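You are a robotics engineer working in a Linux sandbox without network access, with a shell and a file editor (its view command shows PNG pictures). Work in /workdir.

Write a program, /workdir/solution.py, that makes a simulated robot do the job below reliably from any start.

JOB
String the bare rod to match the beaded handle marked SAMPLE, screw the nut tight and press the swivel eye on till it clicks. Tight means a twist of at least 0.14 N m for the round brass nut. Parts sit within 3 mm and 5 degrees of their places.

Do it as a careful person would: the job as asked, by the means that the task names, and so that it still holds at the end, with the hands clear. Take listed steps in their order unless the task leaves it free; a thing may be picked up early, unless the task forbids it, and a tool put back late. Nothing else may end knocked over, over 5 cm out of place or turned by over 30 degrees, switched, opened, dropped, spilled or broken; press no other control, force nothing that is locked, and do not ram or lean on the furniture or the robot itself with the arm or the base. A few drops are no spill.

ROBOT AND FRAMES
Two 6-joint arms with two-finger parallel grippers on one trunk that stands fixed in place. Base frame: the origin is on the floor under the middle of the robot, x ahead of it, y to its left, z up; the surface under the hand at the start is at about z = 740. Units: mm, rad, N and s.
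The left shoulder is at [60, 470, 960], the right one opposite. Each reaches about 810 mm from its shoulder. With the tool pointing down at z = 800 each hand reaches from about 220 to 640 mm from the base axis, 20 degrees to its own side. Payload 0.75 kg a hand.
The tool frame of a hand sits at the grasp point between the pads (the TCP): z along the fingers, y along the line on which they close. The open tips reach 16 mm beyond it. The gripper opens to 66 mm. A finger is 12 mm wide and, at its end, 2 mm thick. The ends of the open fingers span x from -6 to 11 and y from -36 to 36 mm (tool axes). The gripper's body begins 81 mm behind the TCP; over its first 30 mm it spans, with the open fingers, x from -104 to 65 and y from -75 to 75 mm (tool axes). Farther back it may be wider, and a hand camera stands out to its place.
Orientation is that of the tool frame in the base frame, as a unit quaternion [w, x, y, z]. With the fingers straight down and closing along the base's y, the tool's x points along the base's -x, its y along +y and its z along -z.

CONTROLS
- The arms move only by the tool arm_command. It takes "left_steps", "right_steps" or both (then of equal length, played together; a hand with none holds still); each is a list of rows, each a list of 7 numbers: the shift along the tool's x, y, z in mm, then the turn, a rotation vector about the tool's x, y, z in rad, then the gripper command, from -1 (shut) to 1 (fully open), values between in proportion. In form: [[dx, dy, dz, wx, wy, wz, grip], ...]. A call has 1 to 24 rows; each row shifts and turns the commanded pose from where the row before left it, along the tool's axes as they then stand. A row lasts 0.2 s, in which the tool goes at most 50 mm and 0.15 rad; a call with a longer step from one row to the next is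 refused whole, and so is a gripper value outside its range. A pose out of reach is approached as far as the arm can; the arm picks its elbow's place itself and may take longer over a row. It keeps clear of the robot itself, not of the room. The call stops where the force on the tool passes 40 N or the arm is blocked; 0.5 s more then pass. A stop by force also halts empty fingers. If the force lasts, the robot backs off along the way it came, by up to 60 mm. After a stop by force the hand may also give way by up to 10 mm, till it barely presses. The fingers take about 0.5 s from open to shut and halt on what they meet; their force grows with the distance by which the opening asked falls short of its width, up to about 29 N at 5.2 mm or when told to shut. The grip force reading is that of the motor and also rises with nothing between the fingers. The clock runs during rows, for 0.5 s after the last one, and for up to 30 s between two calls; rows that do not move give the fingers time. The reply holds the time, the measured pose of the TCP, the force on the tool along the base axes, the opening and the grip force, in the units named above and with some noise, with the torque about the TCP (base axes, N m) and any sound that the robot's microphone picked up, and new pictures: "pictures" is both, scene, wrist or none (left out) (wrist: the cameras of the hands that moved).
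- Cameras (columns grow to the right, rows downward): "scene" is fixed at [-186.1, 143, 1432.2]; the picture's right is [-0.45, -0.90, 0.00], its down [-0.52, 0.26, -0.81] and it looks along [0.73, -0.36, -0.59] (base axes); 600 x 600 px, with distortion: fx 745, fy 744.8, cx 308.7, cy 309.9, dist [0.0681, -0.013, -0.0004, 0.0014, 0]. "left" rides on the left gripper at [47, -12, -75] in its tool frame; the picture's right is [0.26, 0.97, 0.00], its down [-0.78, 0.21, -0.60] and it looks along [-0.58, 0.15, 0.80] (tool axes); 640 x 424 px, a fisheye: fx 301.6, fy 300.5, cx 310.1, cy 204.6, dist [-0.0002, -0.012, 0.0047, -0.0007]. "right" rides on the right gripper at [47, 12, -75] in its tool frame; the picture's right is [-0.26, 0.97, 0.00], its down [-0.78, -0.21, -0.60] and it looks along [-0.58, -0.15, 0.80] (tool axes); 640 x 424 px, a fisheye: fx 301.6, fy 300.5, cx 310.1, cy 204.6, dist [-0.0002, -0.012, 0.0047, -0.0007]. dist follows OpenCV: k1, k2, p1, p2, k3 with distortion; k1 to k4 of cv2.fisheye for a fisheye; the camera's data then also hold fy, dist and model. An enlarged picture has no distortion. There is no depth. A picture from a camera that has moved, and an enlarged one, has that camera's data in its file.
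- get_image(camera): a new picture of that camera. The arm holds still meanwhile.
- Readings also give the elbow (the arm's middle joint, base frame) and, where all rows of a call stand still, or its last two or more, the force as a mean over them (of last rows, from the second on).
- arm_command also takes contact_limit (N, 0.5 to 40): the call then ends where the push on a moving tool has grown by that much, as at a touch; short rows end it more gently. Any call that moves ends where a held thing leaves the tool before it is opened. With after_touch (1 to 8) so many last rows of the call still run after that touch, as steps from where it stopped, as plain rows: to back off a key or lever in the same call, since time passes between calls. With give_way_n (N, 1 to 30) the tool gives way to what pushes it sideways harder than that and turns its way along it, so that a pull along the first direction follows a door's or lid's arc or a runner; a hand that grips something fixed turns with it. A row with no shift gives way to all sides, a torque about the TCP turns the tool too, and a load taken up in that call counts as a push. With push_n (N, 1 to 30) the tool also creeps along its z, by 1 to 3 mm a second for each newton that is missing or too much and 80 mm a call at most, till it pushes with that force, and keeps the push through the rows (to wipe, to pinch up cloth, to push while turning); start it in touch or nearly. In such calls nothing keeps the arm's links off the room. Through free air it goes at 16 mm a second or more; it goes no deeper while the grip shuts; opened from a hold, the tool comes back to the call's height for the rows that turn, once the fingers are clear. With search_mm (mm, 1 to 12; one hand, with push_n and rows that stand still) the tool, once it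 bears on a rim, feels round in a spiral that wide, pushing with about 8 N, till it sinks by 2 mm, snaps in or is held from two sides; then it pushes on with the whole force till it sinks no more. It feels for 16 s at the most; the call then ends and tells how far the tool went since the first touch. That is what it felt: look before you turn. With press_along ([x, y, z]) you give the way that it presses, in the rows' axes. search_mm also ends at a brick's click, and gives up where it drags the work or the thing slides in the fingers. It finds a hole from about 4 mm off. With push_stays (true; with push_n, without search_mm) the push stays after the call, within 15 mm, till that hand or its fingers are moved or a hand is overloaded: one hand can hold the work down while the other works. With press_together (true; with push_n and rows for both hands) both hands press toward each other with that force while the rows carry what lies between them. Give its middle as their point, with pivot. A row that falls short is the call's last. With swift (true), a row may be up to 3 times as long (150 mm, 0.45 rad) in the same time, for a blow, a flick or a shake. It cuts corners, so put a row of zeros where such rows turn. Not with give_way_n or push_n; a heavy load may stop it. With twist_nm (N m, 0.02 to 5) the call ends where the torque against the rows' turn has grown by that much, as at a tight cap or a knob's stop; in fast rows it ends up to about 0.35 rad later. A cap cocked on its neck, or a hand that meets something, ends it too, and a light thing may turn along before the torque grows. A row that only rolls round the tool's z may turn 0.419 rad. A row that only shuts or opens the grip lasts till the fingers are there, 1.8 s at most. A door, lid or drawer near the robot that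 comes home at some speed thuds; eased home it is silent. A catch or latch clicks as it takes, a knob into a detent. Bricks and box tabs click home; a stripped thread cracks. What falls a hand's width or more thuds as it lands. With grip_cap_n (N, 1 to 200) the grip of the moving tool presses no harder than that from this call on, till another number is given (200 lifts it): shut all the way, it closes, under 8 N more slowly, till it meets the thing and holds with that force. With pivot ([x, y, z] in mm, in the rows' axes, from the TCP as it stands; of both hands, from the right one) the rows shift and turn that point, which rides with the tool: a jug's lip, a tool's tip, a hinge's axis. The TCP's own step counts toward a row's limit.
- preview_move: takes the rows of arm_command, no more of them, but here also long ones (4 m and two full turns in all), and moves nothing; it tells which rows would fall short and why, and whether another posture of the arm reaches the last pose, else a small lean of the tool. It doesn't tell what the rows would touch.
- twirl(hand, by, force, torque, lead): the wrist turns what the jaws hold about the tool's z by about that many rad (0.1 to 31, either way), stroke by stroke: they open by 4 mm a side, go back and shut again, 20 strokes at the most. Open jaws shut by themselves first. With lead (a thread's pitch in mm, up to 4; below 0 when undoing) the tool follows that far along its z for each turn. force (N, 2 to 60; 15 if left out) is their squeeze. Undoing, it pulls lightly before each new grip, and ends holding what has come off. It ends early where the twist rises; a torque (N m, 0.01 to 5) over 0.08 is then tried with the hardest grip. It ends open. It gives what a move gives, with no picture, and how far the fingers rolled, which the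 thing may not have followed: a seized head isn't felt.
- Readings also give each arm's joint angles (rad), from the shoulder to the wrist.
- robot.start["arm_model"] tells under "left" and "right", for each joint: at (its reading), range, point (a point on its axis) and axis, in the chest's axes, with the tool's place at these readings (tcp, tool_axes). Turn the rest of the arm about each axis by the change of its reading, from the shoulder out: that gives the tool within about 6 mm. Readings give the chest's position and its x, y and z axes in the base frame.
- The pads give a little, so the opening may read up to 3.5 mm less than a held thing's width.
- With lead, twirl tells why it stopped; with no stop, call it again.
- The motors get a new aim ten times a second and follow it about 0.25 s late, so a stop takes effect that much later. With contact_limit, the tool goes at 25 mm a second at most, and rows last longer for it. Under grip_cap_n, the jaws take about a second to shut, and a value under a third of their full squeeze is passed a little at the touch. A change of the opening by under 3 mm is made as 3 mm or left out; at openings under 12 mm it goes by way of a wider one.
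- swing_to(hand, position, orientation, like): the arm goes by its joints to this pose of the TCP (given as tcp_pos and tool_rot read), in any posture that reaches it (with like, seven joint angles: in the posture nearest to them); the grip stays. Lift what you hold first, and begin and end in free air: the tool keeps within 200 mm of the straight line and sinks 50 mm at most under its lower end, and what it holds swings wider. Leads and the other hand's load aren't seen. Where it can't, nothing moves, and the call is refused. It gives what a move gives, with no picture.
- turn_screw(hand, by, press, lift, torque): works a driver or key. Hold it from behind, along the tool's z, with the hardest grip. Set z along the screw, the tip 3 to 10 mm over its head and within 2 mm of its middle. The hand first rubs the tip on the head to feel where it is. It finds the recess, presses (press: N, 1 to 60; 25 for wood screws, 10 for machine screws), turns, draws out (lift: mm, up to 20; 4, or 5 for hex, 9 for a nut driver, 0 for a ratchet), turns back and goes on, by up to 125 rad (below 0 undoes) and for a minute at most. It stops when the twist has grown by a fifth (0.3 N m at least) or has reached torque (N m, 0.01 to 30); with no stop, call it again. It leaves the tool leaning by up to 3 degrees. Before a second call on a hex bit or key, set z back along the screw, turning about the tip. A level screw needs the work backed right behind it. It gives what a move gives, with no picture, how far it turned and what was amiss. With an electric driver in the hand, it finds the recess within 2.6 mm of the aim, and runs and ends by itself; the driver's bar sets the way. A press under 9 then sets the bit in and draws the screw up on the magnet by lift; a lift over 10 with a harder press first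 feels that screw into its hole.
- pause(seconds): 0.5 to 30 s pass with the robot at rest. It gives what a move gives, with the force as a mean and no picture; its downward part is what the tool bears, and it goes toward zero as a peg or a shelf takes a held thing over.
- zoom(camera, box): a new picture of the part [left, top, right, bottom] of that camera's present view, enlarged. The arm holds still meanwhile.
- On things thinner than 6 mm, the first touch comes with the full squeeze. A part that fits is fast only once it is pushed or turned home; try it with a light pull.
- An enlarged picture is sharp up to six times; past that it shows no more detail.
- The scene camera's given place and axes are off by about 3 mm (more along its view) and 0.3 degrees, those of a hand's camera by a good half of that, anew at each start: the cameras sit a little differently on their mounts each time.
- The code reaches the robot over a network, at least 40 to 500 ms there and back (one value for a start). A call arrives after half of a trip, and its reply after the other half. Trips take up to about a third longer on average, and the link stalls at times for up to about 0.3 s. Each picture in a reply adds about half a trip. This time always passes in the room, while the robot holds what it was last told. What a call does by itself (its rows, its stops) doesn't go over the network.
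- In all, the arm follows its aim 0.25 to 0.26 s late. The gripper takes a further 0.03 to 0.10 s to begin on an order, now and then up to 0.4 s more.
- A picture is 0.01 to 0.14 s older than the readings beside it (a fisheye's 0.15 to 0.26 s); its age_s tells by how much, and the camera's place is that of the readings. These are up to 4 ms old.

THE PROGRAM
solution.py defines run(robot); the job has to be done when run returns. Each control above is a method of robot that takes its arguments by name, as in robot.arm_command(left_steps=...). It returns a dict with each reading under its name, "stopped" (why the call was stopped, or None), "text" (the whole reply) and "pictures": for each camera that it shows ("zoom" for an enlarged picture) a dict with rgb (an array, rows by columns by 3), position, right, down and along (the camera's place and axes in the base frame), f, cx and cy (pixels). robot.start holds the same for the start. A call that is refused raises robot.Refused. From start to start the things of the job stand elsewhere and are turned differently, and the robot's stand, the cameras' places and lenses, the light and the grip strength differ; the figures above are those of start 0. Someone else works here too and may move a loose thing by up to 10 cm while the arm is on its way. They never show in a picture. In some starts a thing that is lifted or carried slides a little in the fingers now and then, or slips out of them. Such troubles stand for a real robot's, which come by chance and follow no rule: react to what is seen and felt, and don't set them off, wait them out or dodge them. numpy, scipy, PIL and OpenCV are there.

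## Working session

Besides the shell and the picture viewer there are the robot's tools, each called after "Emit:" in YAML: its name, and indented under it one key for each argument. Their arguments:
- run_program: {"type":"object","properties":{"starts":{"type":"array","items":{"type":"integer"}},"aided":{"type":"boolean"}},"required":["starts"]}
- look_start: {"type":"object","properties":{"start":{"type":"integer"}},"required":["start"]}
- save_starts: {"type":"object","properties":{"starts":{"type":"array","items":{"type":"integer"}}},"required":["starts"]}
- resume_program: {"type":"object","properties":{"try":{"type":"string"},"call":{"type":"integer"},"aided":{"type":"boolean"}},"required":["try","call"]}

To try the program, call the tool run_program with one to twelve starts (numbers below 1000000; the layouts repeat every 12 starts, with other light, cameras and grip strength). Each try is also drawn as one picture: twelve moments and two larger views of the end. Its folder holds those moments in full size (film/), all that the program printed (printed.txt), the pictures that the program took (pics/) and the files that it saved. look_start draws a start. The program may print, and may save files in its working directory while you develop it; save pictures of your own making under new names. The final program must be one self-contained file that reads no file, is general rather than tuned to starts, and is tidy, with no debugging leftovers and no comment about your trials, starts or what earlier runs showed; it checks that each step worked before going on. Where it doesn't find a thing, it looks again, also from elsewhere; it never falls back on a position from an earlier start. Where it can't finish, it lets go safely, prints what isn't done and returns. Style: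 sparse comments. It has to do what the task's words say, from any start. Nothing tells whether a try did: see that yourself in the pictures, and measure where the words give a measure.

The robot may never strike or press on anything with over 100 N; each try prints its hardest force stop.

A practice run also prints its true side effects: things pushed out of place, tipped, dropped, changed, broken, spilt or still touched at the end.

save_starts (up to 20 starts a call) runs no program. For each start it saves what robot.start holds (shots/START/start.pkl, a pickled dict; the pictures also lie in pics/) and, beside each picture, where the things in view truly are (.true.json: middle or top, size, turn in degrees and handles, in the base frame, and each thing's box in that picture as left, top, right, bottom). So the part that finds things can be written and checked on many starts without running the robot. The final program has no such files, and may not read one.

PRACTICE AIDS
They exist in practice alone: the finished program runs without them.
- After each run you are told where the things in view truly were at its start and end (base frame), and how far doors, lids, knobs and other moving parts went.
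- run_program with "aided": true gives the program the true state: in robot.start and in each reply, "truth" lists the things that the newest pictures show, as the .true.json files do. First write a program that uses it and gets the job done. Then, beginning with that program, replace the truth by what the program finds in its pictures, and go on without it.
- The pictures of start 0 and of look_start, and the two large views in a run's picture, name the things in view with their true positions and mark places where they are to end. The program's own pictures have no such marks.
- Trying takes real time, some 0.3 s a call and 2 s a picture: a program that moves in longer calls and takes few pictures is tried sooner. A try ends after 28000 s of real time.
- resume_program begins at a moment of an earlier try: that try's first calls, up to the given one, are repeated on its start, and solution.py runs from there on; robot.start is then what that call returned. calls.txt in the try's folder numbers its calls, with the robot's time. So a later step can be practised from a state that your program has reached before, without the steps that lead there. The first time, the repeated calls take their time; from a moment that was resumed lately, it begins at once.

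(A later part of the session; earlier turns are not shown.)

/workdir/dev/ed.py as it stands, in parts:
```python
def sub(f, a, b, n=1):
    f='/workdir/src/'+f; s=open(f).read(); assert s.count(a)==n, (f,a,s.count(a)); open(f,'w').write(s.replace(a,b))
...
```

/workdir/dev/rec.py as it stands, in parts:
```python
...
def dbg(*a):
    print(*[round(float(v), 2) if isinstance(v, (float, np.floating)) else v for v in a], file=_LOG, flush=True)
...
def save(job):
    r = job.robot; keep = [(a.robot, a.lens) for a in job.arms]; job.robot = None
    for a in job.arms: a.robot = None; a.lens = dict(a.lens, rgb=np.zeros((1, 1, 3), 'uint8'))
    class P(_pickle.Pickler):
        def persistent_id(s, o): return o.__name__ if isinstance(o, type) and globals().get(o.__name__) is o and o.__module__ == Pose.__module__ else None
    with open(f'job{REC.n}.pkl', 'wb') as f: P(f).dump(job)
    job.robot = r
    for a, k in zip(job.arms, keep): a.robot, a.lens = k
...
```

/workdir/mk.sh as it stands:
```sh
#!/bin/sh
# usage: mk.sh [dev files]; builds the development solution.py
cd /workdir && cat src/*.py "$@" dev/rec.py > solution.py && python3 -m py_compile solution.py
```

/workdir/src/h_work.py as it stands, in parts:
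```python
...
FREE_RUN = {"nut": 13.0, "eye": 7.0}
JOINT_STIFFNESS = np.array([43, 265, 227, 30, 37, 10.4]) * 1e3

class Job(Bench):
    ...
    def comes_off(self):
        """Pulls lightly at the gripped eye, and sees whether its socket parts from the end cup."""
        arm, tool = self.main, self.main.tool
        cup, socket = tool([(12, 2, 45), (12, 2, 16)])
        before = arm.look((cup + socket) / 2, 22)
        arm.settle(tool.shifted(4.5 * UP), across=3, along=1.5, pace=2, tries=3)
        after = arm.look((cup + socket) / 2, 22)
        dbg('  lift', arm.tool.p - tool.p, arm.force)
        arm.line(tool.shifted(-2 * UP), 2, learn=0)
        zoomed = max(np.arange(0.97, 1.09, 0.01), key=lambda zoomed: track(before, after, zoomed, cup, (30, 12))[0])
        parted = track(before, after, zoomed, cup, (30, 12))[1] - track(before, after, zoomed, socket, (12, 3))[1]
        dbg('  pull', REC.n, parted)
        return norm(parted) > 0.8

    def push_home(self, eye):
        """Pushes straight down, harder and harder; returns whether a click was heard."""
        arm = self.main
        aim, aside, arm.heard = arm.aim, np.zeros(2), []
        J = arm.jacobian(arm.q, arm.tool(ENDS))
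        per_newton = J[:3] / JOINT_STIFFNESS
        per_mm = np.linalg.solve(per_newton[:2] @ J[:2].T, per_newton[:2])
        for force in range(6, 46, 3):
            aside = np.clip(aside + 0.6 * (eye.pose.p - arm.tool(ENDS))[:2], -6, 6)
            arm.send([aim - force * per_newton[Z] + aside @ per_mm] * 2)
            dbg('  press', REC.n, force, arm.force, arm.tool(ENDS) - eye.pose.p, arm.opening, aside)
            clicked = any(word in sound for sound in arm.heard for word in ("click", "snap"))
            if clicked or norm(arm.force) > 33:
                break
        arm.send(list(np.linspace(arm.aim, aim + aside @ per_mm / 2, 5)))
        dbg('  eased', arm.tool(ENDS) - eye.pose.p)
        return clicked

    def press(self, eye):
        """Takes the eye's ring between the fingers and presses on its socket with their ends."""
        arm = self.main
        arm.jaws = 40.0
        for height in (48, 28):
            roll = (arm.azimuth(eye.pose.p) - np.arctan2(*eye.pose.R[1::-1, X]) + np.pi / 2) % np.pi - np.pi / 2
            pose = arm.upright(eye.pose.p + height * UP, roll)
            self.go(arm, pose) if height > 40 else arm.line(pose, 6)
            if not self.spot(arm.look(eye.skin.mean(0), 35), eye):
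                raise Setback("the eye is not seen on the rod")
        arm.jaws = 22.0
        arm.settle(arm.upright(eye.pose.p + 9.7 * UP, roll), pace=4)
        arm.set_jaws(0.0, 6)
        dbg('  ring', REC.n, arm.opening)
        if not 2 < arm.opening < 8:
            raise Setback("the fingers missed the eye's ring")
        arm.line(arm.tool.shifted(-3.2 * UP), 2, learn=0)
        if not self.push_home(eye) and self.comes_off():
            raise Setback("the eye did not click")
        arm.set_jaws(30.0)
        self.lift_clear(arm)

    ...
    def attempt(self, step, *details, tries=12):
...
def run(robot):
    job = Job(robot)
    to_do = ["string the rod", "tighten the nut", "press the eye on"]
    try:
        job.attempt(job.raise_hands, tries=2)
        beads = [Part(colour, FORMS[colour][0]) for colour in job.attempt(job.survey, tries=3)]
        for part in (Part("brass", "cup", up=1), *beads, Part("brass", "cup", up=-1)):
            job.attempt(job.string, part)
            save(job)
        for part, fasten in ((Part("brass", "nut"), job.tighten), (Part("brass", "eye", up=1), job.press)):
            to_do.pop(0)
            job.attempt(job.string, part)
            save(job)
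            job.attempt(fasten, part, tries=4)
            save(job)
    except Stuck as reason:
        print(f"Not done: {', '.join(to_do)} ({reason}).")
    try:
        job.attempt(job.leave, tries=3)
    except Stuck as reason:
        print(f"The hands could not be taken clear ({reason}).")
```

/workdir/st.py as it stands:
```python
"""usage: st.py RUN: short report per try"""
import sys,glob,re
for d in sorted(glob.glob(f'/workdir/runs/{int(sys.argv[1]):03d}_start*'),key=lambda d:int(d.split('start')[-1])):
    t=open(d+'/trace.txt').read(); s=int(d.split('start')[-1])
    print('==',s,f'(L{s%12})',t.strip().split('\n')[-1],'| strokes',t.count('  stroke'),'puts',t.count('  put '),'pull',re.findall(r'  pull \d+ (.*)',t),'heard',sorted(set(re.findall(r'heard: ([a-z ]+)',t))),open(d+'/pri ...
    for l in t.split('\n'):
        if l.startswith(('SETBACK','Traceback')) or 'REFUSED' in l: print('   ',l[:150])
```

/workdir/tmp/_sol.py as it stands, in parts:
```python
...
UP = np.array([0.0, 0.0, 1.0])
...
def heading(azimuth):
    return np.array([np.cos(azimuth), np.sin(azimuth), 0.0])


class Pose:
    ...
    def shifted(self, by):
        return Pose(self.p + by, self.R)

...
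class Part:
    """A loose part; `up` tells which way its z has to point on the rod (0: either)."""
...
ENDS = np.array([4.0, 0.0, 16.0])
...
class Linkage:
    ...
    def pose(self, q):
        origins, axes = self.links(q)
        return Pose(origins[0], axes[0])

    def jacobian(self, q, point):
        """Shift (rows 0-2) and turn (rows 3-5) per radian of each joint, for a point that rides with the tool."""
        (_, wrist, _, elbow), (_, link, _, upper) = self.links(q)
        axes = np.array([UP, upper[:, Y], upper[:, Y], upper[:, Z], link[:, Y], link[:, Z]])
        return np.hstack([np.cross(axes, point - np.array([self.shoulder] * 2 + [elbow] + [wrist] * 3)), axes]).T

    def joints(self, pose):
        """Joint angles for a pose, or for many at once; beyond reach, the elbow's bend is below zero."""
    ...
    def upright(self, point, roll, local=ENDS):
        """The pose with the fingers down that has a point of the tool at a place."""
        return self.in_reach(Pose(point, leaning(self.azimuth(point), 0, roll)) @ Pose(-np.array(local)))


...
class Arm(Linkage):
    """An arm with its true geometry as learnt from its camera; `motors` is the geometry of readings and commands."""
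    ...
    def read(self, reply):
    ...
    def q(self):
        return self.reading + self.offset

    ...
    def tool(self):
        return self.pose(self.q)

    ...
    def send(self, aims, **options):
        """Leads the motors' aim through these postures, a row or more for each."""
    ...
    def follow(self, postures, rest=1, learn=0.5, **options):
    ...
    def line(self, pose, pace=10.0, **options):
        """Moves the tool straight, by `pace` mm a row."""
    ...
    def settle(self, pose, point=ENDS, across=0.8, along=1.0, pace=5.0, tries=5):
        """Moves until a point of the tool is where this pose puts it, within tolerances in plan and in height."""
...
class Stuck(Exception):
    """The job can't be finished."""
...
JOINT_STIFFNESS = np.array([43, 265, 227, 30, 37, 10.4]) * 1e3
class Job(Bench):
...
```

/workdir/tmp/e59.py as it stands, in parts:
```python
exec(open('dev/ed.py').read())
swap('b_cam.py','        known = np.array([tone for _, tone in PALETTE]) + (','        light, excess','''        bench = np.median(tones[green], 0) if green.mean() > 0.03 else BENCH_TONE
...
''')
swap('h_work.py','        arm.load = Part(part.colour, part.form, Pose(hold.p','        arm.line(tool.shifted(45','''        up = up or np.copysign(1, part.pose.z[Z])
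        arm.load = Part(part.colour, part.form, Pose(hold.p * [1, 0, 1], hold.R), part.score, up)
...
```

View /workdir/tmp/a.png

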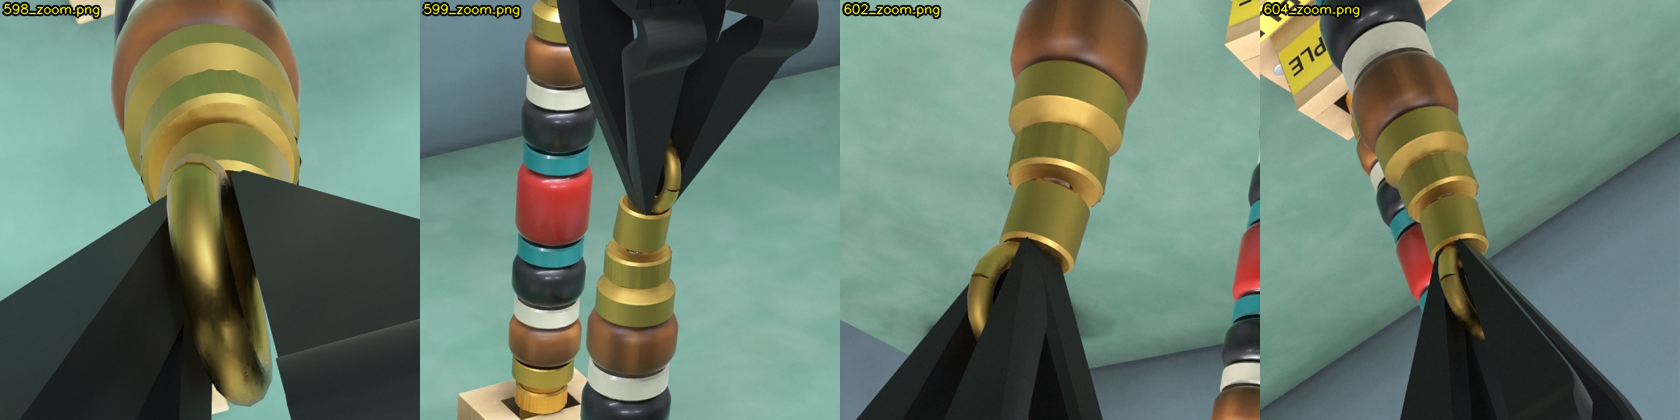

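```bash
cd /workdir && cat > dev/e11.py <<'E'
def run(robot):
    def truth():
        return [(t['centre'], t['tilt']) for t in REC.truth or [] if t['name'] in ('swivel eye', 'round brass nut')]
    robot.start['pictures'] = {c: robot.get_image(camera=c)['pictures'][c] for c in ('scene', 'left', 'right')}
    arm = Job(robot).main; arm.jaws = 0.0
    aim = arm.aim; p0 = arm.tool(ENDS); out = heading(arm.q[0])[:2]
    J = arm.jacobian(arm.q, arm.tool(ENDS))
    per_newton = J[:3] / JOINT_STIFFNESS
    per_mm = np.linalg.solve(per_newton[:2] @ J[:2].T, per_newton[:2])
    for force, by in [(-4, 0), (-8, 0)] + [(-8, b) for b in (0.6, 1.2, 1.8, 2.4, 3, 3.6, 4.2, 3, 2, 1, 0, -1, -2)]:
        arm.send([aim - force * per_newton[Z] + (by + force * 0.2) * out @ per_mm] * 2)
        dbg(force, by, arm.force, arm.tool(ENDS) - p0, truth())
E
./mk.sh dev/e11.py
```

```text
(no output)
```

Emit:
resume_program:
  try: "035_start85"
  call: 545
  aided: true

```text
start 85: the program ran to its end; ended at 1016 s after 18 calls; force stops 0; side effects: hd eye is still touched; picture: runs/039_start85/film.png
truly, at the start (base frame, mm): brass end cup middle [283.0, 138.0, 746.0], turned 96.0 degrees; brown bead middle [533.0, -166.0, 749.0], turned 23.0 degrees; cream spacer middle [303.0, 80.0, 744.0], turned -96.0 degrees; black bead middle [559.0, -70.0, 749.0], turned -55.0 degrees; teal spacer middle [439.0, -155.0, 744.0], turned -41.0 degrees; long red bead middle [584.0, 72.0, 763.0], turned 175.0 degrees; teal spacer middle [517.0, 134.0, 752.0], turned 145.0 degrees; black bead middle [370.0, -233.0, 757.0], turned 0.0 degrees; cream spacer middle [357.0, 81.0, 744.0], turned -58.0 degrees; brown bead middle [365.0, -100.0, 749.0], turned -101.0 degrees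; brass end cup middle [395.0, -352.0, 754.0], turned 91.0 degrees; round brass nut middle [498.0, -418.0, 744.0], turned -89.0 degrees; swivel eye middle [408.0, -12.0, 746.0], turned 95.0 degrees; bare handle rod middle [465.0, -70.0, 860.0], turned -90.0 degrees; pink spacer middle [454.0, -291.0, 752.0], turned 91.0 degrees; finished sample handle middle [650.0, -155.0, 875.0], turned -90.0 degrees
truly, at the end (base frame, mm): brass end cup middle [465.0, -70.0, 801.0], turned 43.0 degrees; brown bead middle [465.0, -70.0, 932.0], turned -158.0 degrees; cream spacer middle [465.0, -69.0, 829.0], turned -119.0 degrees; black bead middle [465.0, -70.0, 906.0], turned -30.0 degrees; teal spacer middle [465.0, -70.0, 855.0], turned -107.0 degrees; long red bead middle [465.0, -70.0, 874.0], turned 36.0 degrees; teal spacer middle [465.0, -70.0, 893.0], turned 66.0 degrees; black bead middle [465.0, -70.0, 842.0], turned 74.0 degrees; cream spacer middle [465.0, -70.0, 919.0], turned -79.0 degrees; brown bead middle [465.0, -69.0, 816.0], turned -155.0 degrees; brass end cup middle [465.0, -70.0, 947.0], turned 9.0 degrees; round brass nut middle [465.0, -70.0, 957.0], turned -28.0 degrees; swivel eye middle [463.0, -71.0, 983.0], turned 180.0 degrees; bare handle rod middle [465.0, -70.0, 860.0], turned -90.0 degrees; finished sample handle middle [650.0, -155.0, 875.0], turned -90.0 degrees; yellow bead middle [483.0, 91.0, 757.0], turned 71.0 degrees
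```

```bash
cd /workdir; python3 dev/final.py | tail -1; cut -c1-220 runs/039_start85/trace.txt
```

```text
1985 lines; over 120: 13 over 135: 0
camera right [  3.78   0.64 -10.43] 0.69
camera left [-0.04  1.11  1.03] 0.93
-4 0 [-1.  -0.4 33.6] [0.3  0.69 0.1 ] [([465.0, -70.0, 957.0], 0), ([464.0, -71.0, 983.0], 7)]
-8 0 [-3.4 -2.  29.4] [0.47 1.24 0.2 ] [([466.0, -70.0, 957.0], 0), ([464.0, -71.0, 983.0], 7)]
-8 0.6 [ 8.8  8.4 35.6] [0.24 1.53 0.3 ] [([466.0, -69.0, 957.0], 0), ([464.0, -70.0, 983.0], 7)]
-8 1.2 [ 7.7  8.4 35.9] [0.23 1.52 0.28] [([466.0, -69.0, 957.0], 0), ([464.0, -70.0, 983.0], 7)]
-8 1.8 [-11.8 -11.6  21.7] [-0.13  1.23  0.29] [([465.0, -69.0, 957.0], 0), ([464.0, -71.0, 983.0], 7)]
-8 2.4 [-12.8 -10.7  21.5] [-0.14  1.31  0.28] [([465.0, -69.0, 957.0], 0), ([464.0, -71.0, 983.0], 7)]
-8 3 [-1.8 -2.4 28.5] [0.37 1.83 0.37] [([466.0, -69.0, 957.0], 0), ([464.0, -70.0, 983.0], 7)]
-8 3.6 [-12.5 -12.1  21.9] [0.49 2.07 0.4 ] [([466.0, -69.0, 957.0], 1), ([465.0, -70.0, 983.0], 7)]
-8 4.2 [ 1.2  1.6 30.9] [1.59 3.04 0.36] [([467.0, -68.0, 957.0], 1), ([465.0, -69.0, 983.0], 8)]
-8 3 [ 7.3  9.2 36.2] [1.48 4.17 0.39] [([467.0, -67.0, 957.0], 1), ([465.0, -68.0, 983.0], 8)]
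-8 2 [-7.6 -7.  25.2] [0.01 3.09 0.3 ] [([466.0, -68.0, 957.0], 1), ([464.0, -69.0, 983.0], 7)]
-8 1 [ 8.5  9.3 36.3] [0.24 3.21 0.33] [([466.0, -68.0, 957.0], 1), ([464.0, -69.0, 983.0], 8)]
-8 0 [-2. -2. 29.] [-0.38  2.52  0.31] [([465.0, -68.0, 957.0], 0), ([463.0, -70.0, 983.0], 8)]
-8 -1 [-1.7 -0.9 28.8] [-0.72  1.57  0.2 ] [([465.0, -69.0, 957.0], 0), ([463.0, -70.0, 983.0], 7)]
-8 -2 [ 3.8  3.4 31.8] [-0.8   0.77  0.29] [([465.0, -70.0, 957.0], 0), ([463.0, -71.0, 983.0], 7)]
real 95.2 cpu 0.55
```

```bash
cd /workdir && rm -rf tmp/src_036 && cp -r src tmp/src_036 && python3 - <<'E'
exec(open('dev/ed.py').read())
sub('h_work.py','''JOINT_STIFFNESS =''','''FINGER_POINTS = np.array([8.0, 0.0, 16.0])
JOINT_STIFFNESS =''')
sub('h_work.py','tool([(12, 2, 45), (12, 2, 16)])','tool(FINGER_POINTS + [(8, 2, 29), (8, 2, 0)])')
sub('h_work.py','J = arm.jacobian(arm.q, arm.tool(ENDS))','J = arm.jacobian(arm.q, arm.tool(FINGER_POINTS))')
sub('h_work.py','0.6 * (eye.pose.p - arm.tool(ENDS))[:2]','0.6 * (eye.pose.p - arm.tool(FINGER_POINTS))[:2]')
sub('h_work.py',"arm.force, arm.tool(ENDS) - eye.pose.p, arm.opening, aside)","arm.force, arm.tool(FINGER_POINTS) - eye.pose.p, arm.opening, aside, [t['tilt'] for t in REC.truth or [] if 'eye' in t['name']])")
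sub('h_work.py','pose = arm.upright(eye.pose.p + height * UP, roll)','pose = arm.upright(eye.pose.p + height * UP, roll, FINGER_POINTS)')
sub('h_work.py','''        arm.settle(arm.upright(eye.pose.p + 9.7 * UP, roll), pace=4)
''','''        poses = [arm.upright(eye.pose.p + 9.7 * UP, left, FINGER_POINTS) for left in np.linspace(roll, 0, 16)]
        arm.settle(poses[0], FINGER_POINTS, pace=4)
''')
sub('h_work.py',"dbg('  ring', REC.n, arm.opening)","dbg('  ring', REC.n, arm.opening, 'roll', roll, 'lean', arm.tool.R[Z, :2], [t['tilt'] for t in REC.truth or [] if 'eye' in t['name']])")
sub('h_work.py','''        arm.line(arm.tool.shifted(-3.2 * UP), 2, learn=0)
''','''        if abs(poses[0].R[Z, Y]) > 0.035:
            # A hand that leans across the ring would cock the eye, so the ring is turned into the plane of the lean.
            arm.follow([arm.joints(pose) for pose in poses], learn=0)
            dbg('  turned', REC.n, arm.opening, arm.tool(FINGER_POINTS) - eye.pose.p, arm.force, [(t['tilt'], t['centre']) for t in REC.truth or [] if 'eye' in t['name']])
        arm.line(arm.tool.shifted(-3.2 * UP), 2, learn=0)
''')
sub('h_work.py','job.attempt(fasten, part, tries=4)','job.attempt(fasten, part, tries=7)')
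E
cat > dev/e12.py <<'E'
def run(robot):
    job = Job(robot)
    job.attempt(job.raise_hands, tries=2)
    job.attempt(job.survey, tries=3)
    send = Arm.send
    def limited(s, *a, **k):
        if REC.n > 300: raise Stuck('call limit')
        return send(s, *a, **k)
    Arm.send = limited
    try:
        eye = Part('brass', 'eye', up=1)
        job.attempt(job.string, eye, tries=5)
        save(job)
        job.attempt(job.press, eye, tries=3)
    except Stuck as reason:
        print('stuck', reason)
E
./mk.sh dev/e12.py
```

```text
(no output)
```

Emit:
run_program:
  starts: [85,61,64,66,88,90,60,70]
  aided: true

```text
start 85: the program ran to its end; ended at 247 s after 109 calls; force stops 0; side effects: none; picture: runs/040_start85/film.png
truly, at the start (base frame, mm): brass end cup middle [283.0, 138.0, 746.0], turned 96.0 degrees; brown bead middle [533.0, -166.0, 749.0], turned 23.0 degrees; cream spacer middle [303.0, 80.0, 744.0], turned -96.0 degrees; black bead middle [559.0, -70.0, 749.0], turned -55.0 degrees; teal spacer middle [439.0, -155.0, 744.0], turned -41.0 degrees; long red bead middle [584.0, 72.0, 763.0], turned 175.0 degrees; teal spacer middle [517.0, 134.0, 752.0], turned 145.0 degrees; black bead middle [370.0, -233.0, 757.0], turned 0.0 degrees; cream spacer middle [357.0, 81.0, 744.0], turned -58.0 degrees; brown bead middle [365.0, -100.0, 749.0], turned -101.0 degrees; brass end cup middle [395.0, -352.0, 754.0], turned 91.0 degrees; round brass nut middle [498.0, -418.0, 744.0], turned -89.0 degrees; swivel eye middle [408.0, -12.0, 746.0], turned 95.0 degrees; bare handle rod middle [465.0, -70.0, 860.0], turned -90.0 degrees; pink spacer middle [454.0, -291.0, 752.0], turned 91.0 degrees; finished sample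 handle middle [650.0, -155.0, 875.0], turned -90.0 degrees
truly, at the end (base frame, mm): brass end cup middle [283.0, 138.0, 746.0], turned 96.0 degrees; brown bead middle [533.0, -166.0, 749.0], turned 23.0 degrees; cream spacer middle [303.0, 80.0, 744.0], turned -96.0 degrees; black bead middle [559.0, -70.0, 749.0], turned -55.0 degrees; teal spacer middle [439.0, -155.0, 744.0], turned -41.0 degrees; long red bead middle [584.0, 72.0, 763.0], turned 175.0 degrees; teal spacer middle [517.0, 134.0, 752.0], turned 145.0 degrees; black bead middle [370.0, -233.0, 757.0], turned 0.0 degrees; cream spacer middle [357.0, 81.0, 744.0], turned -58.0 degrees; brown bead middle [365.0, -100.0, 749.0], turned -101.0 degrees; brass end cup middle [395.0, -352.0, 754.0], turned 91.0 degrees; round brass nut middle [498.0, -418.0, 744.0], turned -89.0 degrees; swivel eye middle [465.0, -70.0, 983.0], turned 46.0 degrees; bare handle rod middle [465.0, -70.0, 860.0], turned -90.0 degrees; finished sample handle middle [650.0, -155.0, 875.0], turned -90.0 degrees; yellow bead middle [483.0, 91.0, 757.0], turned 71.0 degrees

start 61: the program ran to its end; ended at 187 s after 88 calls; force stops 0; side effects: none; picture: runs/040_start61/film.png
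truly, at the start (base frame, mm): brass end cup middle [283.0, 138.0, 746.0], turned 96.0 degrees; brown bead middle [533.0, -166.0, 749.0], turned 23.0 degrees; cream spacer middle [303.0, 80.0, 744.0], turned -96.0 degrees; black bead middle [559.0, -70.0, 749.0], turned -55.0 degrees; teal spacer middle [439.0, -155.0, 744.0], turned -41.0 degrees; long red bead middle [584.0, 72.0, 763.0], turned 175.0 degrees; teal spacer middle [517.0, 134.0, 752.0], turned 145.0 degrees; black bead middle [370.0, -233.0, 757.0], turned 0.0 degrees; cream spacer middle [357.0, 81.0, 744.0], turned -58.0 degrees; brown bead middle [365.0, -100.0, 749.0], turned -101.0 degrees; brass end cup middle [395.0, -352.0, 754.0], turned 91.0 degrees; round brass nut middle [498.0, -418.0, 744.0], turned -89.0 degrees; swivel eye middle [408.0, -12.0, 746.0], turned 95.0 degrees; bare handle rod middle [465.0, -70.0, 860.0], turned -90.0 degrees; pink spacer middle [454.0, -291.0, 752.0], turned 91.0 degrees; bead board middle [454.0, -291.0, 744.0], turned -89.0 degrees
truly, at the end (base frame, mm): brass end cup middle [283.0, 138.0, 746.0], turned 96.0 degrees; brown bead middle [533.0, -166.0, 749.0], turned 23.0 degrees; cream spacer middle [303.0, 80.0, 744.0], turned -96.0 degrees; black bead middle [559.0, -70.0, 749.0], turned -55.0 degrees; teal spacer middle [439.0, -155.0, 744.0], turned -41.0 degrees; long red bead middle [584.0, 72.0, 763.0], turned 175.0 degrees; teal spacer middle [517.0, 134.0, 752.0], turned 145.0 degrees; black bead middle [370.0, -233.0, 757.0], turned 0.0 degrees; cream spacer middle [357.0, 81.0, 744.0], turned -58.0 degrees; brown bead middle [365.0, -100.0, 749.0], turned -101.0 degrees; brass end cup middle [395.0, -352.0, 754.0], turned 91.0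 degrees; round brass nut middle [498.0, -418.0, 744.0], turned -89.0 degrees; swivel eye middle [465.0, -70.0, 983.0], turned -135.0 degrees; bare handle rod middle [465.0, -70.0, 860.0], turned -90.0 degrees; finished sample handle middle [650.0, -155.0, 875.0], turned -90.0 degrees; yellow bead middle [483.0, 91.0, 757.0], turned 71.0 degrees

start 64: the program ran to its end; ended at 328 s after 159 calls; force stops 0; side effects: none; picture: runs/040_start64/film.png
truly, at the start (base frame, mm): brass end cup middle [572.0, 72.0, 754.0], turned 160.0 degrees; brown bead middle [548.0, -139.0, 749.0], turned 154.0 degrees; cream spacer middle [561.0, 233.0, 750.0], turned -105.0 degrees; black bead middle [414.0, -41.0, 752.0], turned -86.0 degrees; teal spacer middle [597.0, -57.0, 744.0], turned 138.0 degrees; long red bead middle [681.0, -280.0, 755.0], turned -70.0 degrees; teal spacer middle [420.0, 269.0, 744.0], turned 158.0 degrees; black bead middle [557.0, -396.0, 749.0], turned -108.0 degrees; cream spacer middle [498.0, 8.0, 744.0], turned 87.0 degrees; brown bead middle [636.0, 131.0, 749.0], turned -96.0 degrees; brass end cup middle [455.0, -325.0, 754.0], turned 90.0 degrees; round brass nut middle [298.0, -131.0, 744.0], turned 38.0 degrees; swivel eye middle [252.0, 68.0, 746.0], turned 103.0 degrees; bare handle rod middle [465.0, -70.0, 860.0], turned -90.0 degrees; yellow bead middle [441.0, 77.0, 757.0], turned 91.0 degrees; letter e type block middle [445.0, 343.0, 764.0], turned -90.0 degrees
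truly, at the end (base frame, mm): brass end cup middle [572.0, 72.0, 754.0], turned 160.0 degrees; brown bead middle [548.0, -139.0, 749.0], turned 154.0 degrees; cream spacer middle [561.0, 233.0, 750.0], turned -105.0 degrees; black bead middle [414.0, -41.0, 752.0], turned -86.0 degrees; teal spacer middle [597.0, -57.0, 744.0], turned 138.0 degrees; long red bead middle [681.0, -280.0, 755.0], turned -70.0 degrees; teal spacer middle [420.0, 269.0, 744.0], turned 158.0 degrees; black bead middle [557.0, -396.0, 749.0], turned -108.0 degrees; cream spacer middle [498.0, 8.0, 744.0], turned 87.0 degrees; brown bead middle [636.0, 131.0, 749.0], turned -96.0 degrees; brass end cup middle [455.0, -325.0, 754.0], turned 90.0 degrees; round brass nut middle [298.0, -131.0, 744.0], turned 38.0 degrees; swivel eye middle [465.0, -70.0, 983.0], turned -136.0 degrees; bare handle rod middle [465.0, -70.0, 860.0], turned -90.0 degrees; finished sample handle middle [650.0, -155.0, 875.0], turned -90.0 degrees; yellow bead middle [441.0, 77.0, 757.0], turned 91.0 degrees

start 66: the program ran to its end; ended at 273 s after 103 calls; force stops 0; side effects: none; picture: runs/040_start66/film.png
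truly, at the start (base frame, mm): brass end cup middle [578.0, 161.0, 754.0], turned -4.0 degrees; brown bead middle [517.0, -210.0, 757.0], turned 16.0 degrees; cream spacer middle [549.0, -139.0, 744.0], turned -34.0 degrees; black bead middle [284.0, 132.0, 749.0], turned -126.0 degrees; teal spacer middle [486.0, -375.0, 752.0], turned -96.0 degrees; long red bead middle [334.0, 42.0, 755.0], turned 11.0 degrees; teal spacer middle [499.0, 233.0, 750.0], turned -101.0 degrees; black bead middle [628.0, -290.0, 749.0], turned 110.0 degrees; cream spacer middle [589.0, -61.0, 744.0], turned 162.0 degrees; brown bead middle [482.0, -151.0, 749.0], turned 176.0 degrees; brass end cup middle [398.0, -344.0, 754.0], turned 85.0 degrees; round brass nut middle [393.0, -102.0, 744.0], turned 109.0 degrees; swivel eye middle [312.0, -18.0, 746.0], turned -152.0 degrees; yellow bead middle [460.0, 84.0, 757.0], turned 79.0 degrees; bare handle rod middle [465.0, -70.0, 860.0], turned -90.0 degrees; letter e type block middle [445.0, 343.0, 764.0], turned -90.0 degrees
truly, at the end (base frame, mm): brass end cup middle [578.0, 161.0, 754.0], turned -4.0 degrees; brown bead middle [517.0, -210.0, 757.0], turned 16.0 degrees; cream spacer middle [549.0, -139.0, 744.0], turned -34.0 degrees; black bead middle [284.0, 132.0, 749.0], turned -126.0 degrees; teal spacer middle [486.0, -375.0, 752.0], turned -96.0 degrees; long red bead middle [334.0, 42.0, 755.0], turned 11.0 degrees; teal spacer middle [499.0, 233.0, 750.0], turned -101.0 degrees; black bead middle [628.0, -290.0, 749.0], turned 110.0 degrees; cream spacer middle [589.0, -61.0, 744.0], turned 162.0 degrees; brown bead middle [482.0, -151.0, 749.0], turned 176.0 degrees; brass end cup middle [398.0, -344.0,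 754.0], turned 85.0 degrees; round brass nut middle [393.0, -102.0, 744.0], turned 109.0 degrees; swivel eye middle [465.0, -70.0, 983.0], turned 45.0 degrees; bare handle rod middle [465.0, -70.0, 860.0], turned -90.0 degrees; finished sample handle middle [650.0, -155.0, 875.0], turned -90.0 degrees; yellow bead middle [460.0, 84.0, 757.0], turned 79.0 degrees

start 88: the program ran to its end; ended at 205 s after 99 calls; force stops 0; side effects: none; picture: runs/040_start88/film.png
truly, at the start (base frame, mm): brass end cup middle [572.0, 72.0, 754.0], turned 160.0 degrees; brown bead middle [548.0, -139.0, 749.0], turned 154.0 degrees; cream spacer middle [561.0, 233.0, 750.0], turned -105.0 degrees; black bead middle [414.0, -41.0, 752.0], turned -86.0 degrees; teal spacer middle [597.0, -57.0, 744.0], turned 138.0 degrees; long red bead middle [681.0, -279.0, 755.0], turned -70.0 degrees; teal spacer middle [420.0, 270.0, 744.0], turned 158.0 degrees; black bead middle [557.0, -395.0, 749.0], turned -108.0 degrees; cream spacer middle [498.0, 9.0, 744.0], turned 87.0 degrees; brown bead middle [636.0, 131.0, 749.0], turned -96.0 degrees; brass end cup middle [455.0, -325.0, 754.0], turned 90.0 degrees; round brass nut middle [298.0, -131.0, 744.0], turned 38.0 degrees; swivel eye middle [252.0, 68.0, 746.0], turned 103.0 degrees; letter e type block middle [445.0, 343.0, 764.0], turned -90.0 degrees; letter m type block middle [445.0, 395.0, 764.0], turned -90.0 degrees; bare handle rod middle [465.0, -70.0, 860.0], turned -90.0 degrees
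truly, at the end (base frame, mm): brass end cup middle [572.0, 72.0, 754.0], turned 160.0 degrees; brown bead middle [548.0, -139.0, 749.0], turned 154.0 degrees; cream spacer middle [561.0, 233.0, 750.0], turned -105.0 degrees; black bead middle [414.0, -41.0, 752.0], turned -86.0 degrees; teal spacer middle [597.0, -57.0, 744.0], turned 138.0 degrees; long red bead middle [681.0, -279.0, 755.0], turned -70.0 degrees; teal spacer middle [420.0, 270.0, 744.0], turned 158.0 degrees; black bead middle [557.0, -395.0, 749.0], turned -108.0 degrees; cream spacer middle [498.0, 9.0, 744.0], turned 87.0 degrees; brown bead middle [636.0, 131.0, 749.0], turned -96.0 degrees; brass end cup middle [455.0, -325.0, 754.0], turned 90.0 degrees; round brass nut middle [298.0, -131.0, 744.0], turned 38.0 degrees; swivel eye middle [465.0, -70.0, 983.0], turned 45.0 degrees; bare handle rod middle [465.0, -70.0, 860.0], turned -90.0 degrees; finished sample handle middle [650.0, -155.0, 875.0], turned -90.0 degrees; yellow bead middle [441.0, 77.0, 757.0], turned 91.0 degrees

start 90: the program ran to its end; ended at 194 s after 103 calls; force stops 0; side effects: none; picture: runs/040_start90/film.png
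truly, at the start (base frame, mm): brass end cup middle [577.0, 162.0, 754.0], turned -4.0 degrees; brown bead middle [517.0, -209.0, 757.0], turned 16.0 degrees; cream spacer middle [549.0, -139.0, 744.0], turned -34.0 degrees; black bead middle [284.0, 133.0, 749.0], turned -126.0 degrees; teal spacer middle [486.0, -374.0, 752.0], turned -96.0 degrees; long red bead middle [334.0, 42.0, 755.0], turned 11.0 degrees; teal spacer middle [499.0, 233.0, 750.0], turned -101.0 degrees; black bead middle [629.0, -290.0, 749.0], turned 110.0 degrees; cream spacer middle [589.0, -60.0, 744.0], turned 162.0 degrees; brown bead middle [482.0, -151.0, 749.0], turned 176.0 degrees; brass end cup middle [398.0, -343.0, 754.0], turned 85.0 degrees; round brass nut middle [393.0, -102.0, 744.0], turned 109.0 degrees; swivel eye middle [312.0, -18.0, 746.0], turned -152.0 degrees; yellow bead middle [460.0, 84.0, 757.0], turned 79.0 degrees; bare handle rod middle [465.0, -70.0, 860.0], turned -90.0 degrees; letter e type block middle [445.0, 343.0, 764.0], turned -90.0 degrees
truly, at the end (base frame, mm): brass end cup middle [577.0, 162.0, 754.0], turned -4.0 degrees; brown bead middle [517.0, -209.0, 757.0], turned 16.0 degrees; cream spacer middle [549.0, -139.0, 744.0], turned -34.0 degrees; black bead middle [284.0, 133.0, 749.0], turned -126.0 degrees; teal spacer middle [486.0, -374.0, 752.0], turned -96.0 degrees; long red bead middle [334.0, 42.0, 755.0], turned 11.0 degrees; teal spacer middle [499.0, 233.0, 750.0], turned -101.0 degrees; black bead middle [629.0, -290.0, 749.0], turned 110.0 degrees; cream spacer middle [589.0, -60.0, 744.0], turned 162.0 degrees; brown bead middle [482.0, -151.0, 749.0], turned 176.0 degrees; brass end cup middle [398.0, -343.0,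 754.0], turned 85.0 degrees; round brass nut middle [393.0, -102.0, 744.0], turned 109.0 degrees; swivel eye middle [465.0, -70.0, 983.0], turned -135.0 degrees; bare handle rod middle [465.0, -70.0, 860.0], turned -90.0 degrees; finished sample handle middle [650.0, -155.0, 875.0], turned -90.0 degrees; yellow bead middle [460.0, 84.0, 757.0], turned 79.0 degrees

start 60: the program ran to its end; ended at 383 s after 145 calls; force stops 0; side effects: none; picture: runs/040_start60/film.png
truly, at the start (base frame, mm): brass end cup middle [644.0, -267.0, 746.0], turned -97.0 degrees; brown bead middle [392.0, -328.0, 749.0], turned 155.0 degrees; cream spacer middle [551.0, -338.0, 744.0], turned 40.0 degrees; black bead middle [630.0, -212.0, 749.0], turned 133.0 degrees; teal spacer middle [294.0, -385.0, 744.0], turned -106.0 degrees; long red bead middle [591.0, -464.0, 763.0], turned -78.0 degrees; teal spacer middle [259.0, -186.0, 744.0], turned -104.0 degrees; black bead middle [537.0, -635.0, 749.0], turned -150.0 degrees; cream spacer middle [516.0, -129.0, 752.0], turned -31.0 degrees; brown bead middle [444.0, -400.0, 757.0], turned -37.0 degrees; brass end cup middle [455.0, -525.0, 754.0], turned 90.0 degrees; round brass nut middle [574.0, -259.0, 744.0], turned -22.0 degrees; swivel eye middle [573.0, 78.0, 746.0], turned 134.0 degrees; letter e type block middle [445.0, 143.0, 764.0], turned -90.0 degrees; yellow bead middle [470.0, -132.0, 757.0], turned 88.0 degrees; bare handle rod middle [465.0, -270.0, 860.0], turned -90.0 degrees
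truly, at the end (base frame, mm): brass end cup middle [644.0, -267.0, 746.0], turned -97.0 degrees; brown bead middle [392.0, -328.0, 749.0], turned 155.0 degrees; cream spacer middle [551.0, -338.0, 744.0], turned 40.0 degrees; black bead middle [630.0, -212.0, 749.0], turned 133.0 degrees; teal spacer middle [294.0, -385.0, 744.0], turned -106.0 degrees; long red bead middle [591.0, -464.0, 763.0], turned -78.0 degrees; teal spacer middle [259.0, -186.0, 744.0], turned -104.0 degrees; black bead middle [537.0, -635.0, 749.0], turned -150.0 degrees; cream spacer middle [516.0, -129.0, 752.0], turned -31.0 degrees; brown bead middle [444.0, -400.0, 757.0], turned -37.0 degrees; brass end cup middle [455.0, -525.0, 754.0], turned 90.0 degrees; round brass nut middle [574.0, -259.0, 744.0], turned -22.0 degrees; swivel eye middle [465.0, -270.0, 983.0], turned -139.0 degrees; bare handle rod middle [465.0, -270.0, 860.0], turned -90.0 degrees; finished sample handle middle [650.0, -355.0, 875.0], turned -90.0 degrees; yellow bead middle [470.0, -132.0, 757.0], turned 88.0 degrees

start 70: the program ran to its end; ended at 262 s after 89 calls; force stops 0; side effects: none; picture: runs/040_start70/film.png
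truly, at the start (base frame, mm): brass end cup middle [254.0, -28.0, 746.0], turned 43.0 degrees; brown bead middle [718.0, -404.0, 749.0], turned 34.0 degrees; cream spacer middle [358.0, -109.0, 744.0], turned -9.0 degrees; black bead middle [420.0, 173.0, 749.0], turned 163.0 degrees; teal spacer middle [399.0, -509.0, 744.0], turned 104.0 degrees; long red bead middle [547.0, -133.0, 755.0], turned 91.0 degrees; teal spacer middle [361.0, -191.0, 744.0], turned 179.0 degrees; black bead middle [595.0, -263.0, 749.0], turned 139.0 degrees; cream spacer middle [427.0, -243.0, 752.0], turned 26.0 degrees; brown bead middle [358.0, 94.0, 749.0], turned 152.0 degrees; brass end cup middle [349.0, -361.0, 754.0], turned 86.0 degrees; round brass nut middle [375.0, -37.0, 744.0], turned -125.0 degrees; swivel eye middle [650.0, -91.0, 746.0], turned 175.0 degrees; bare handle rod middle [465.0, -170.0, 860.0], turned -90.0 degrees; pink spacer middle [412.0, -305.0, 752.0], turned 86.0 degrees; bead board middle [412.0, -305.0, 744.0], turned -94.0 degrees
truly, at the end (base frame, mm): brass end cup middle [254.0, -28.0, 746.0], turned 43.0 degrees; brown bead middle [718.0, -404.0, 749.0], turned 34.0 degrees; cream spacer middle [358.0, -109.0, 744.0], turned -9.0 degrees; black bead middle [420.0, 173.0, 749.0], turned 163.0 degrees; teal spacer middle [399.0, -509.0, 744.0], turned 104.0 degrees; long red bead middle [547.0, -133.0, 755.0], turned 91.0 degrees; teal spacer middle [361.0, -191.0, 744.0], turned 179.0 degrees; black bead middle [595.0, -263.0, 749.0], turned 139.0 degrees; cream spacer middle [427.0, -243.0, 752.0], turned 26.0 degrees; brown bead middle [358.0, 94.0, 749.0], turned 152.0 degrees; brass end cup middle [349.0, -361.0, 754.0], turned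 86.0 degrees; round brass nut middle [375.0, -37.0, 744.0], turned -125.0 degrees; swivel eye middle [465.0, -170.0, 983.0], turned -168.0 degrees; bare handle rod middle [465.0, -170.0, 860.0], turned -90.0 degrees; finished sample handle middle [650.0, -255.0, 875.0], turned -90.0 degrees; yellow bead middle [455.0, -35.0, 757.0], turned 90.0 degrees
```

```bash
cd /workdir; python3 dev/final.py | tail -1; python3 st.py 40; for d in runs/040_*; do echo $d; grep -E "^  (ring|turned|press|pull)|heard: snap" $d/trace.txt | cut -c1-120 | tr -s ' '; done
```

```text
1990 lines; over 120: 13 over 135: 0
== 60 (L0) real 509.76 cpu 85.3 | strokes 0 puts 1 pull [] heard ['snap'] 
    SETBACK 38 there is no room to take the brass eye
    SETBACK 93 the brass eye did not go onto the rod
    SETBACK 111 the brass eye did not go onto the rod
== 61 (L1) real 358.69 cpu 73.78 | strokes 0 puts 0 pull [] heard ['snap'] 
== 64 (L4) real 521.39 cpu 105.3 | strokes 0 puts 1 pull [] heard ['snap'] 
    SETBACK 74 the rod's tip is not seen
    SETBACK 88 the brass eye did not go onto the rod
    SETBACK 103 the brass eye did not go onto the rod
== 66 (L6) real 459.76 cpu 102.27 | strokes 0 puts 0 pull [] heard ['snap'] 
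    SETBACK 61 the brass eye did not go onto the rod
== 70 (L10) real 484.97 cpu 141.39 | strokes 0 puts 0 pull [] heard ['snap'] 
== 85 (L1) real 446.0 cpu 106.7 | strokes 0 puts 0 pull [] heard ['snap'] 
    SETBACK 53 the right arm was stopped: stopped in row 5 (right hand): the held thing left the tool; the commanded pose is now the measured one
== 88 (L4) real 371.82 cpu 76.18 | strokes 0 puts 0 pull [] heard ['snap'] 
== 90 (L6) real 358.0 cpu 70.51 | strokes 0 puts 0 pull [] heard ['snap'] 
    SETBACK 78 the fingers missed the eye's ring
runs/040_start60
 ring 137 4.6 roll -0.3 lean [-0. -0.] [1]
 press 139 6 [ 3.3 1.4 15.6] [0.82 0.2 6.44] 4.7 [-1.52 -0.6 ] [1]
 press 140 9 [ 4.3 2.1 19.3] [0.69 0.19 6.33] 4.7 [-2.01 -0.72] [1]
 press 141 12 [ 5.1 3.3 21.1] [0.53 0.17 6.24] 4.7 [-2.43 -0.84] [1]
 # 142 arm_command heard: snap
 press 142 15 [ 3.7 1.7 22.2] [-0.02 -0.11 5.65] 4.8 [-2.74 -0.94] [0]
runs/040_start61
 ring 76 4.4 roll 0.79 lean [-0.09 0.09] [2]
 turned 77 4.6 [1.78 0.09 9.05] [7.5 8. 8.6] [(1, [467.0, -69.0, 984.0])]
 press 79 6 [-4.4 -4.4 -0.6] [-0.3 -2.01 8.81] 4.6 [-1.17 -0.09] [0]
 press 80 9 [-10.3 -10.8 -0.9] [-0.47 -2.09 8.84] 4.5 [-0.99 1.12] [0]
 press 81 12 [ 8.6 7.9 12.7] [ 0.11 -0.65 6.78] 4.6 [-0.7 2.37] [0]
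 press 82 15 [-3.2 -3.9 6.8] [ 0.02 -1.07 6.69] 4.6 [-0.77 2.77] [0]
 press 83 18 [-0.4 -1.2 11.1] [-0.41 -1.3 6.66] 4.6 [-0.78 3.41] [0]
 press 84 21 [-6.4 -7.1 11.6] [-0.11 -1.09 6.54] 4.6 [-0.54 4.19] [0]
 # 85 arm_command heard: snap
 press 85 24 [ 1.1 1.1 18. ] [ 0. -1.23 5.3 ] 4.6 [-0.47 4.84] [0]
runs/040_start64
 ring 147 4.5 roll 0.9 lean [-0.07 0.1 ] [2]
 turned 148 4.5 [0.11 0.68 7.64] [-11.3 -11.2 -4.6] [(2, [465.0, -68.0, 985.0])]
 press 150 6 [1.5 0. 2.7] [-1.31 -1.09 6.94] 4.5 [ 0.17 -0.49] [0]
 press 151 9 [-3.5 -2.1 3. ] [-1.57 -1.03 6.99] 4.5 [0.96 0.17] [0]
 press 152 12 [-8.4 -8.6 2.8] [-1.1 -0.5 6.74] 4.5 [1.9 0.78] [0]
 press 153 15 [-6.3 -7.7 6.8] [-0.52 -0.85 6.5 ] 4.5 [2.56 1.08] [0]
 press 154 18 [-7. -7.6 9.3] [-0.35 -0.71 6.32] 4.5 [2.88 1.59] [0]
 press 155 21 [ 6.4 4.2 20.1] [-0.06 -0.48 6.21] 4.5 [3.09 2.02] [0]
 # 156 arm_command heard: snap
 press 156 24 [ 6.1 5.5 22.6] [ 0.1 -0.7 5.41] 4.5 [3.12 2.31] [0]
runs/040_start66
 ring 91 3.9 roll -0.77 lean [-0.1 -0.09] [3]
 turned 92 3.6 [-1.83 2.21 12.87] [-11.3 -10.7 0.5] [(1, [466.0, -68.0, 984.0])]
 press 94 6 [3.2 4. 5.3] [-2.84 0.76 11.68] 3.0 [ 1.45 -0.69] [2]
 press 95 9 [3.4 4.8 5.3] [-2.69 -0.58 12.1 ] 3.0 [ 3.15 -1.15] [2]
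 press 96 12 [-9.9 -9.4 2. ] [-1.99 -0.57 11.39] 3.0 [ 4.77 -0.8 ] [1]
 press 97 15 [-6. -5.8 6.5] [-0.9 0.24 11.68] 3.0 [ 5.96 -0.46] [2]
 press 98 18 [-2.3 -2.7 11.8] [-1.44 -0.23 11.35] 3.0 [ 6. -0.6] [2]
 press 99 21 [ 6.3 6.1 19.7] [-1.5 -0.51 10.85] 3.0 [ 6. -0.46] [2]
 # 100 arm_command heard: snap
 press 100 24 [ 6.6 5.1 21.1] [-2.09 -0.72 9.72] 3.0 [ 6. -0.16] [0]
runs/040_start70
 ring 78 4.7 roll 0.39 lean [-0. 0.] [0]
 press 80 6 [1. 1.3 1.8] [-0.24 -0.72 9.08] 4.7 [0.3 0.19] [0]
 press 81 9 [ 8.5 7.6 11.5] [ 0.23 -0.36 8.77] 4.7 [0.44 0.62] [1]
 press 82 12 [ 8. 5.9 12. ] [-0.39 -1.21 6.26] 4.7 [0.3 0.84] [1]
 press 83 15 [ 2.6 2.6 12. ] [-0.38 -1.55 6.28] 4.7 [0.54 1.57] [1]
 press 84 18 [ 5.6 4.3 16. ] [-0.26 -1.51 6.17] 4.7 [0.76 2.5 ] [1]
 press 85 21 [ 1.9 0.4 15.6] [-0.34 -0.77 5.94] 4.7 [0.92 3.41] [1]
 # 86 arm_command heard: snap
 press 86 24 [-2.4 -1. 16.3] [-0.34 -0.99 5.17] 4.7 [1.13 3.87] [1]
runs/040_start85
 ring 96 4.6 roll 0.55 lean [-0.12 0.08] [1]
 turned 97 4.6 [ 1.54 -1.01 9.27] [-6.2 -5.8 -1.4] [(3, [466.0, -70.0, 985.0])]
 press 99 6 [11.2 11.8 9. ] [ 0.95 -1.55 7.6 ] 4.6 [-1.04 0.87] [0]
 press 100 9 [8.7 7.4 9.4] [ 0.23 -1.64 6.83] 4.6 [-1.61 1.8 ] [0]
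 press 101 12 [-3. -2.9 5.1] [-0.19 -1.91 6.7 ] 4.6 [-1.75 2.78] [0]
 press 102 15 [-8.4 -7.7 4.7] [-0.33 -1.47 6.23] 4.6 [-1.64 3.93] [0]
 press 103 18 [ 6.5 6.2 15.4] [-0.2 -1.32 6.16] 4.6 [-1.44 4.81] [0]
 press 104 21 [ 5.1 4.6 18.1] [-0.35 -1.2 6.03] 4.6 [-1.32 5.6 ] [0]
 press 105 24 [ 6.9 7.2 22.9] [-0.68 -1.1 5.94] 4.6 [-1.11 6. ] [0]
 # 106 arm_command heard: snap
 press 106 27 [-8.3 -8. 16.7] [-0.95 -1.79 5.13] 4.6 [-0.7 6. ] [1]
runs/040_start88
 ring 87 4.6 roll -0.54 lean [-0.11 -0.07] [2]
 turned 88 4.6 [-1.27 -0.54 9.18] [-7.3 -5.9 -0.8] [(1, [464.0, -71.0, 984.0])]
 press 90 6 [9.7 8.4 8.4] [-1.04 -0.58 8.85] 4.6 [0.75 0.2 ] [0]
 press 91 9 [-3.2 -3.5 2.6] [-1.32 -0.9 8.67] 4.6 [1.38 0.55] [0]
 press 92 12 [-3.8 -3.8 3.3] [-1.7 -1.33 6.31] 4.6 [2.17 1.09] [1]
 press 93 15 [ 5. 4.7 11.8] [-0.46 -0.2 6.34] 4.6 [3.18 1.89] [1]
 press 94 18 [ 2.1 0.9 13.9] [-0.42 -0.32 6.05] 4.6 [3.46 2. ] [1]
 press 95 21 [-2.2 -1.1 14.1] [-0.42 -0.32 5.96] 4.6 [3.71 2.2 ] [1]
 # 96 arm_command heard: snap
 press 96 24 [ 0. 0.1 18.1] [ 0.23 -1.26 4.95] 4.6 [3.96 2.39] [0]
runs/040_start90
 ring 78 14.8 roll 0.78 lean [-0.08 0.08] [0]
 ring 90 4.7 roll 0.77 lean [-0.09 0.09] [1]
 turned 91 4.7 [ 0. -0.43 8.71] [-11.4 -12.3 -5.2] [(2, [465.0, -70.0, 986.0])]
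 press 93 6 [7.9 7.8 5.1] [-0.58 -0.31 7.14] 4.7 [-0.23 0.15] [0]
 press 94 9 [-0.2 0.6 4. ] [-1.18 -0.9 7.05] 4.7 [0.11 0.34] [0]
 press 95 12 [ 6. 5.4 10. ] [-1.16 -0.79 6.93] 4.7 [0.82 0.88] [0]
 press 96 15 [ 2.5 1.6 10. ] [-0.84 -0.98 6.84] 4.7 [1.52 1.36] [0]
 press 97 18 [-7.6 -7.5 8.7] [-1.14 -1.01 6.73] 4.7 [2.02 1.94] [0]
 press 98 21 [-7. -8.3 12.3] [-0.59 -0.56 6.49] 4.7 [2.71 2.55] [0]
 press 99 24 [-1.5 -1.3 17.2] [-0.46 -0.47 6.29] 4.7 [3.06 2.89] [0]
 # 100 arm_command heard: snap
 press 100 27 [ 2.1 2. 22.6] [ 0.08 -0.44 5.34] 4.7 [3.34 3.16] [0]
```

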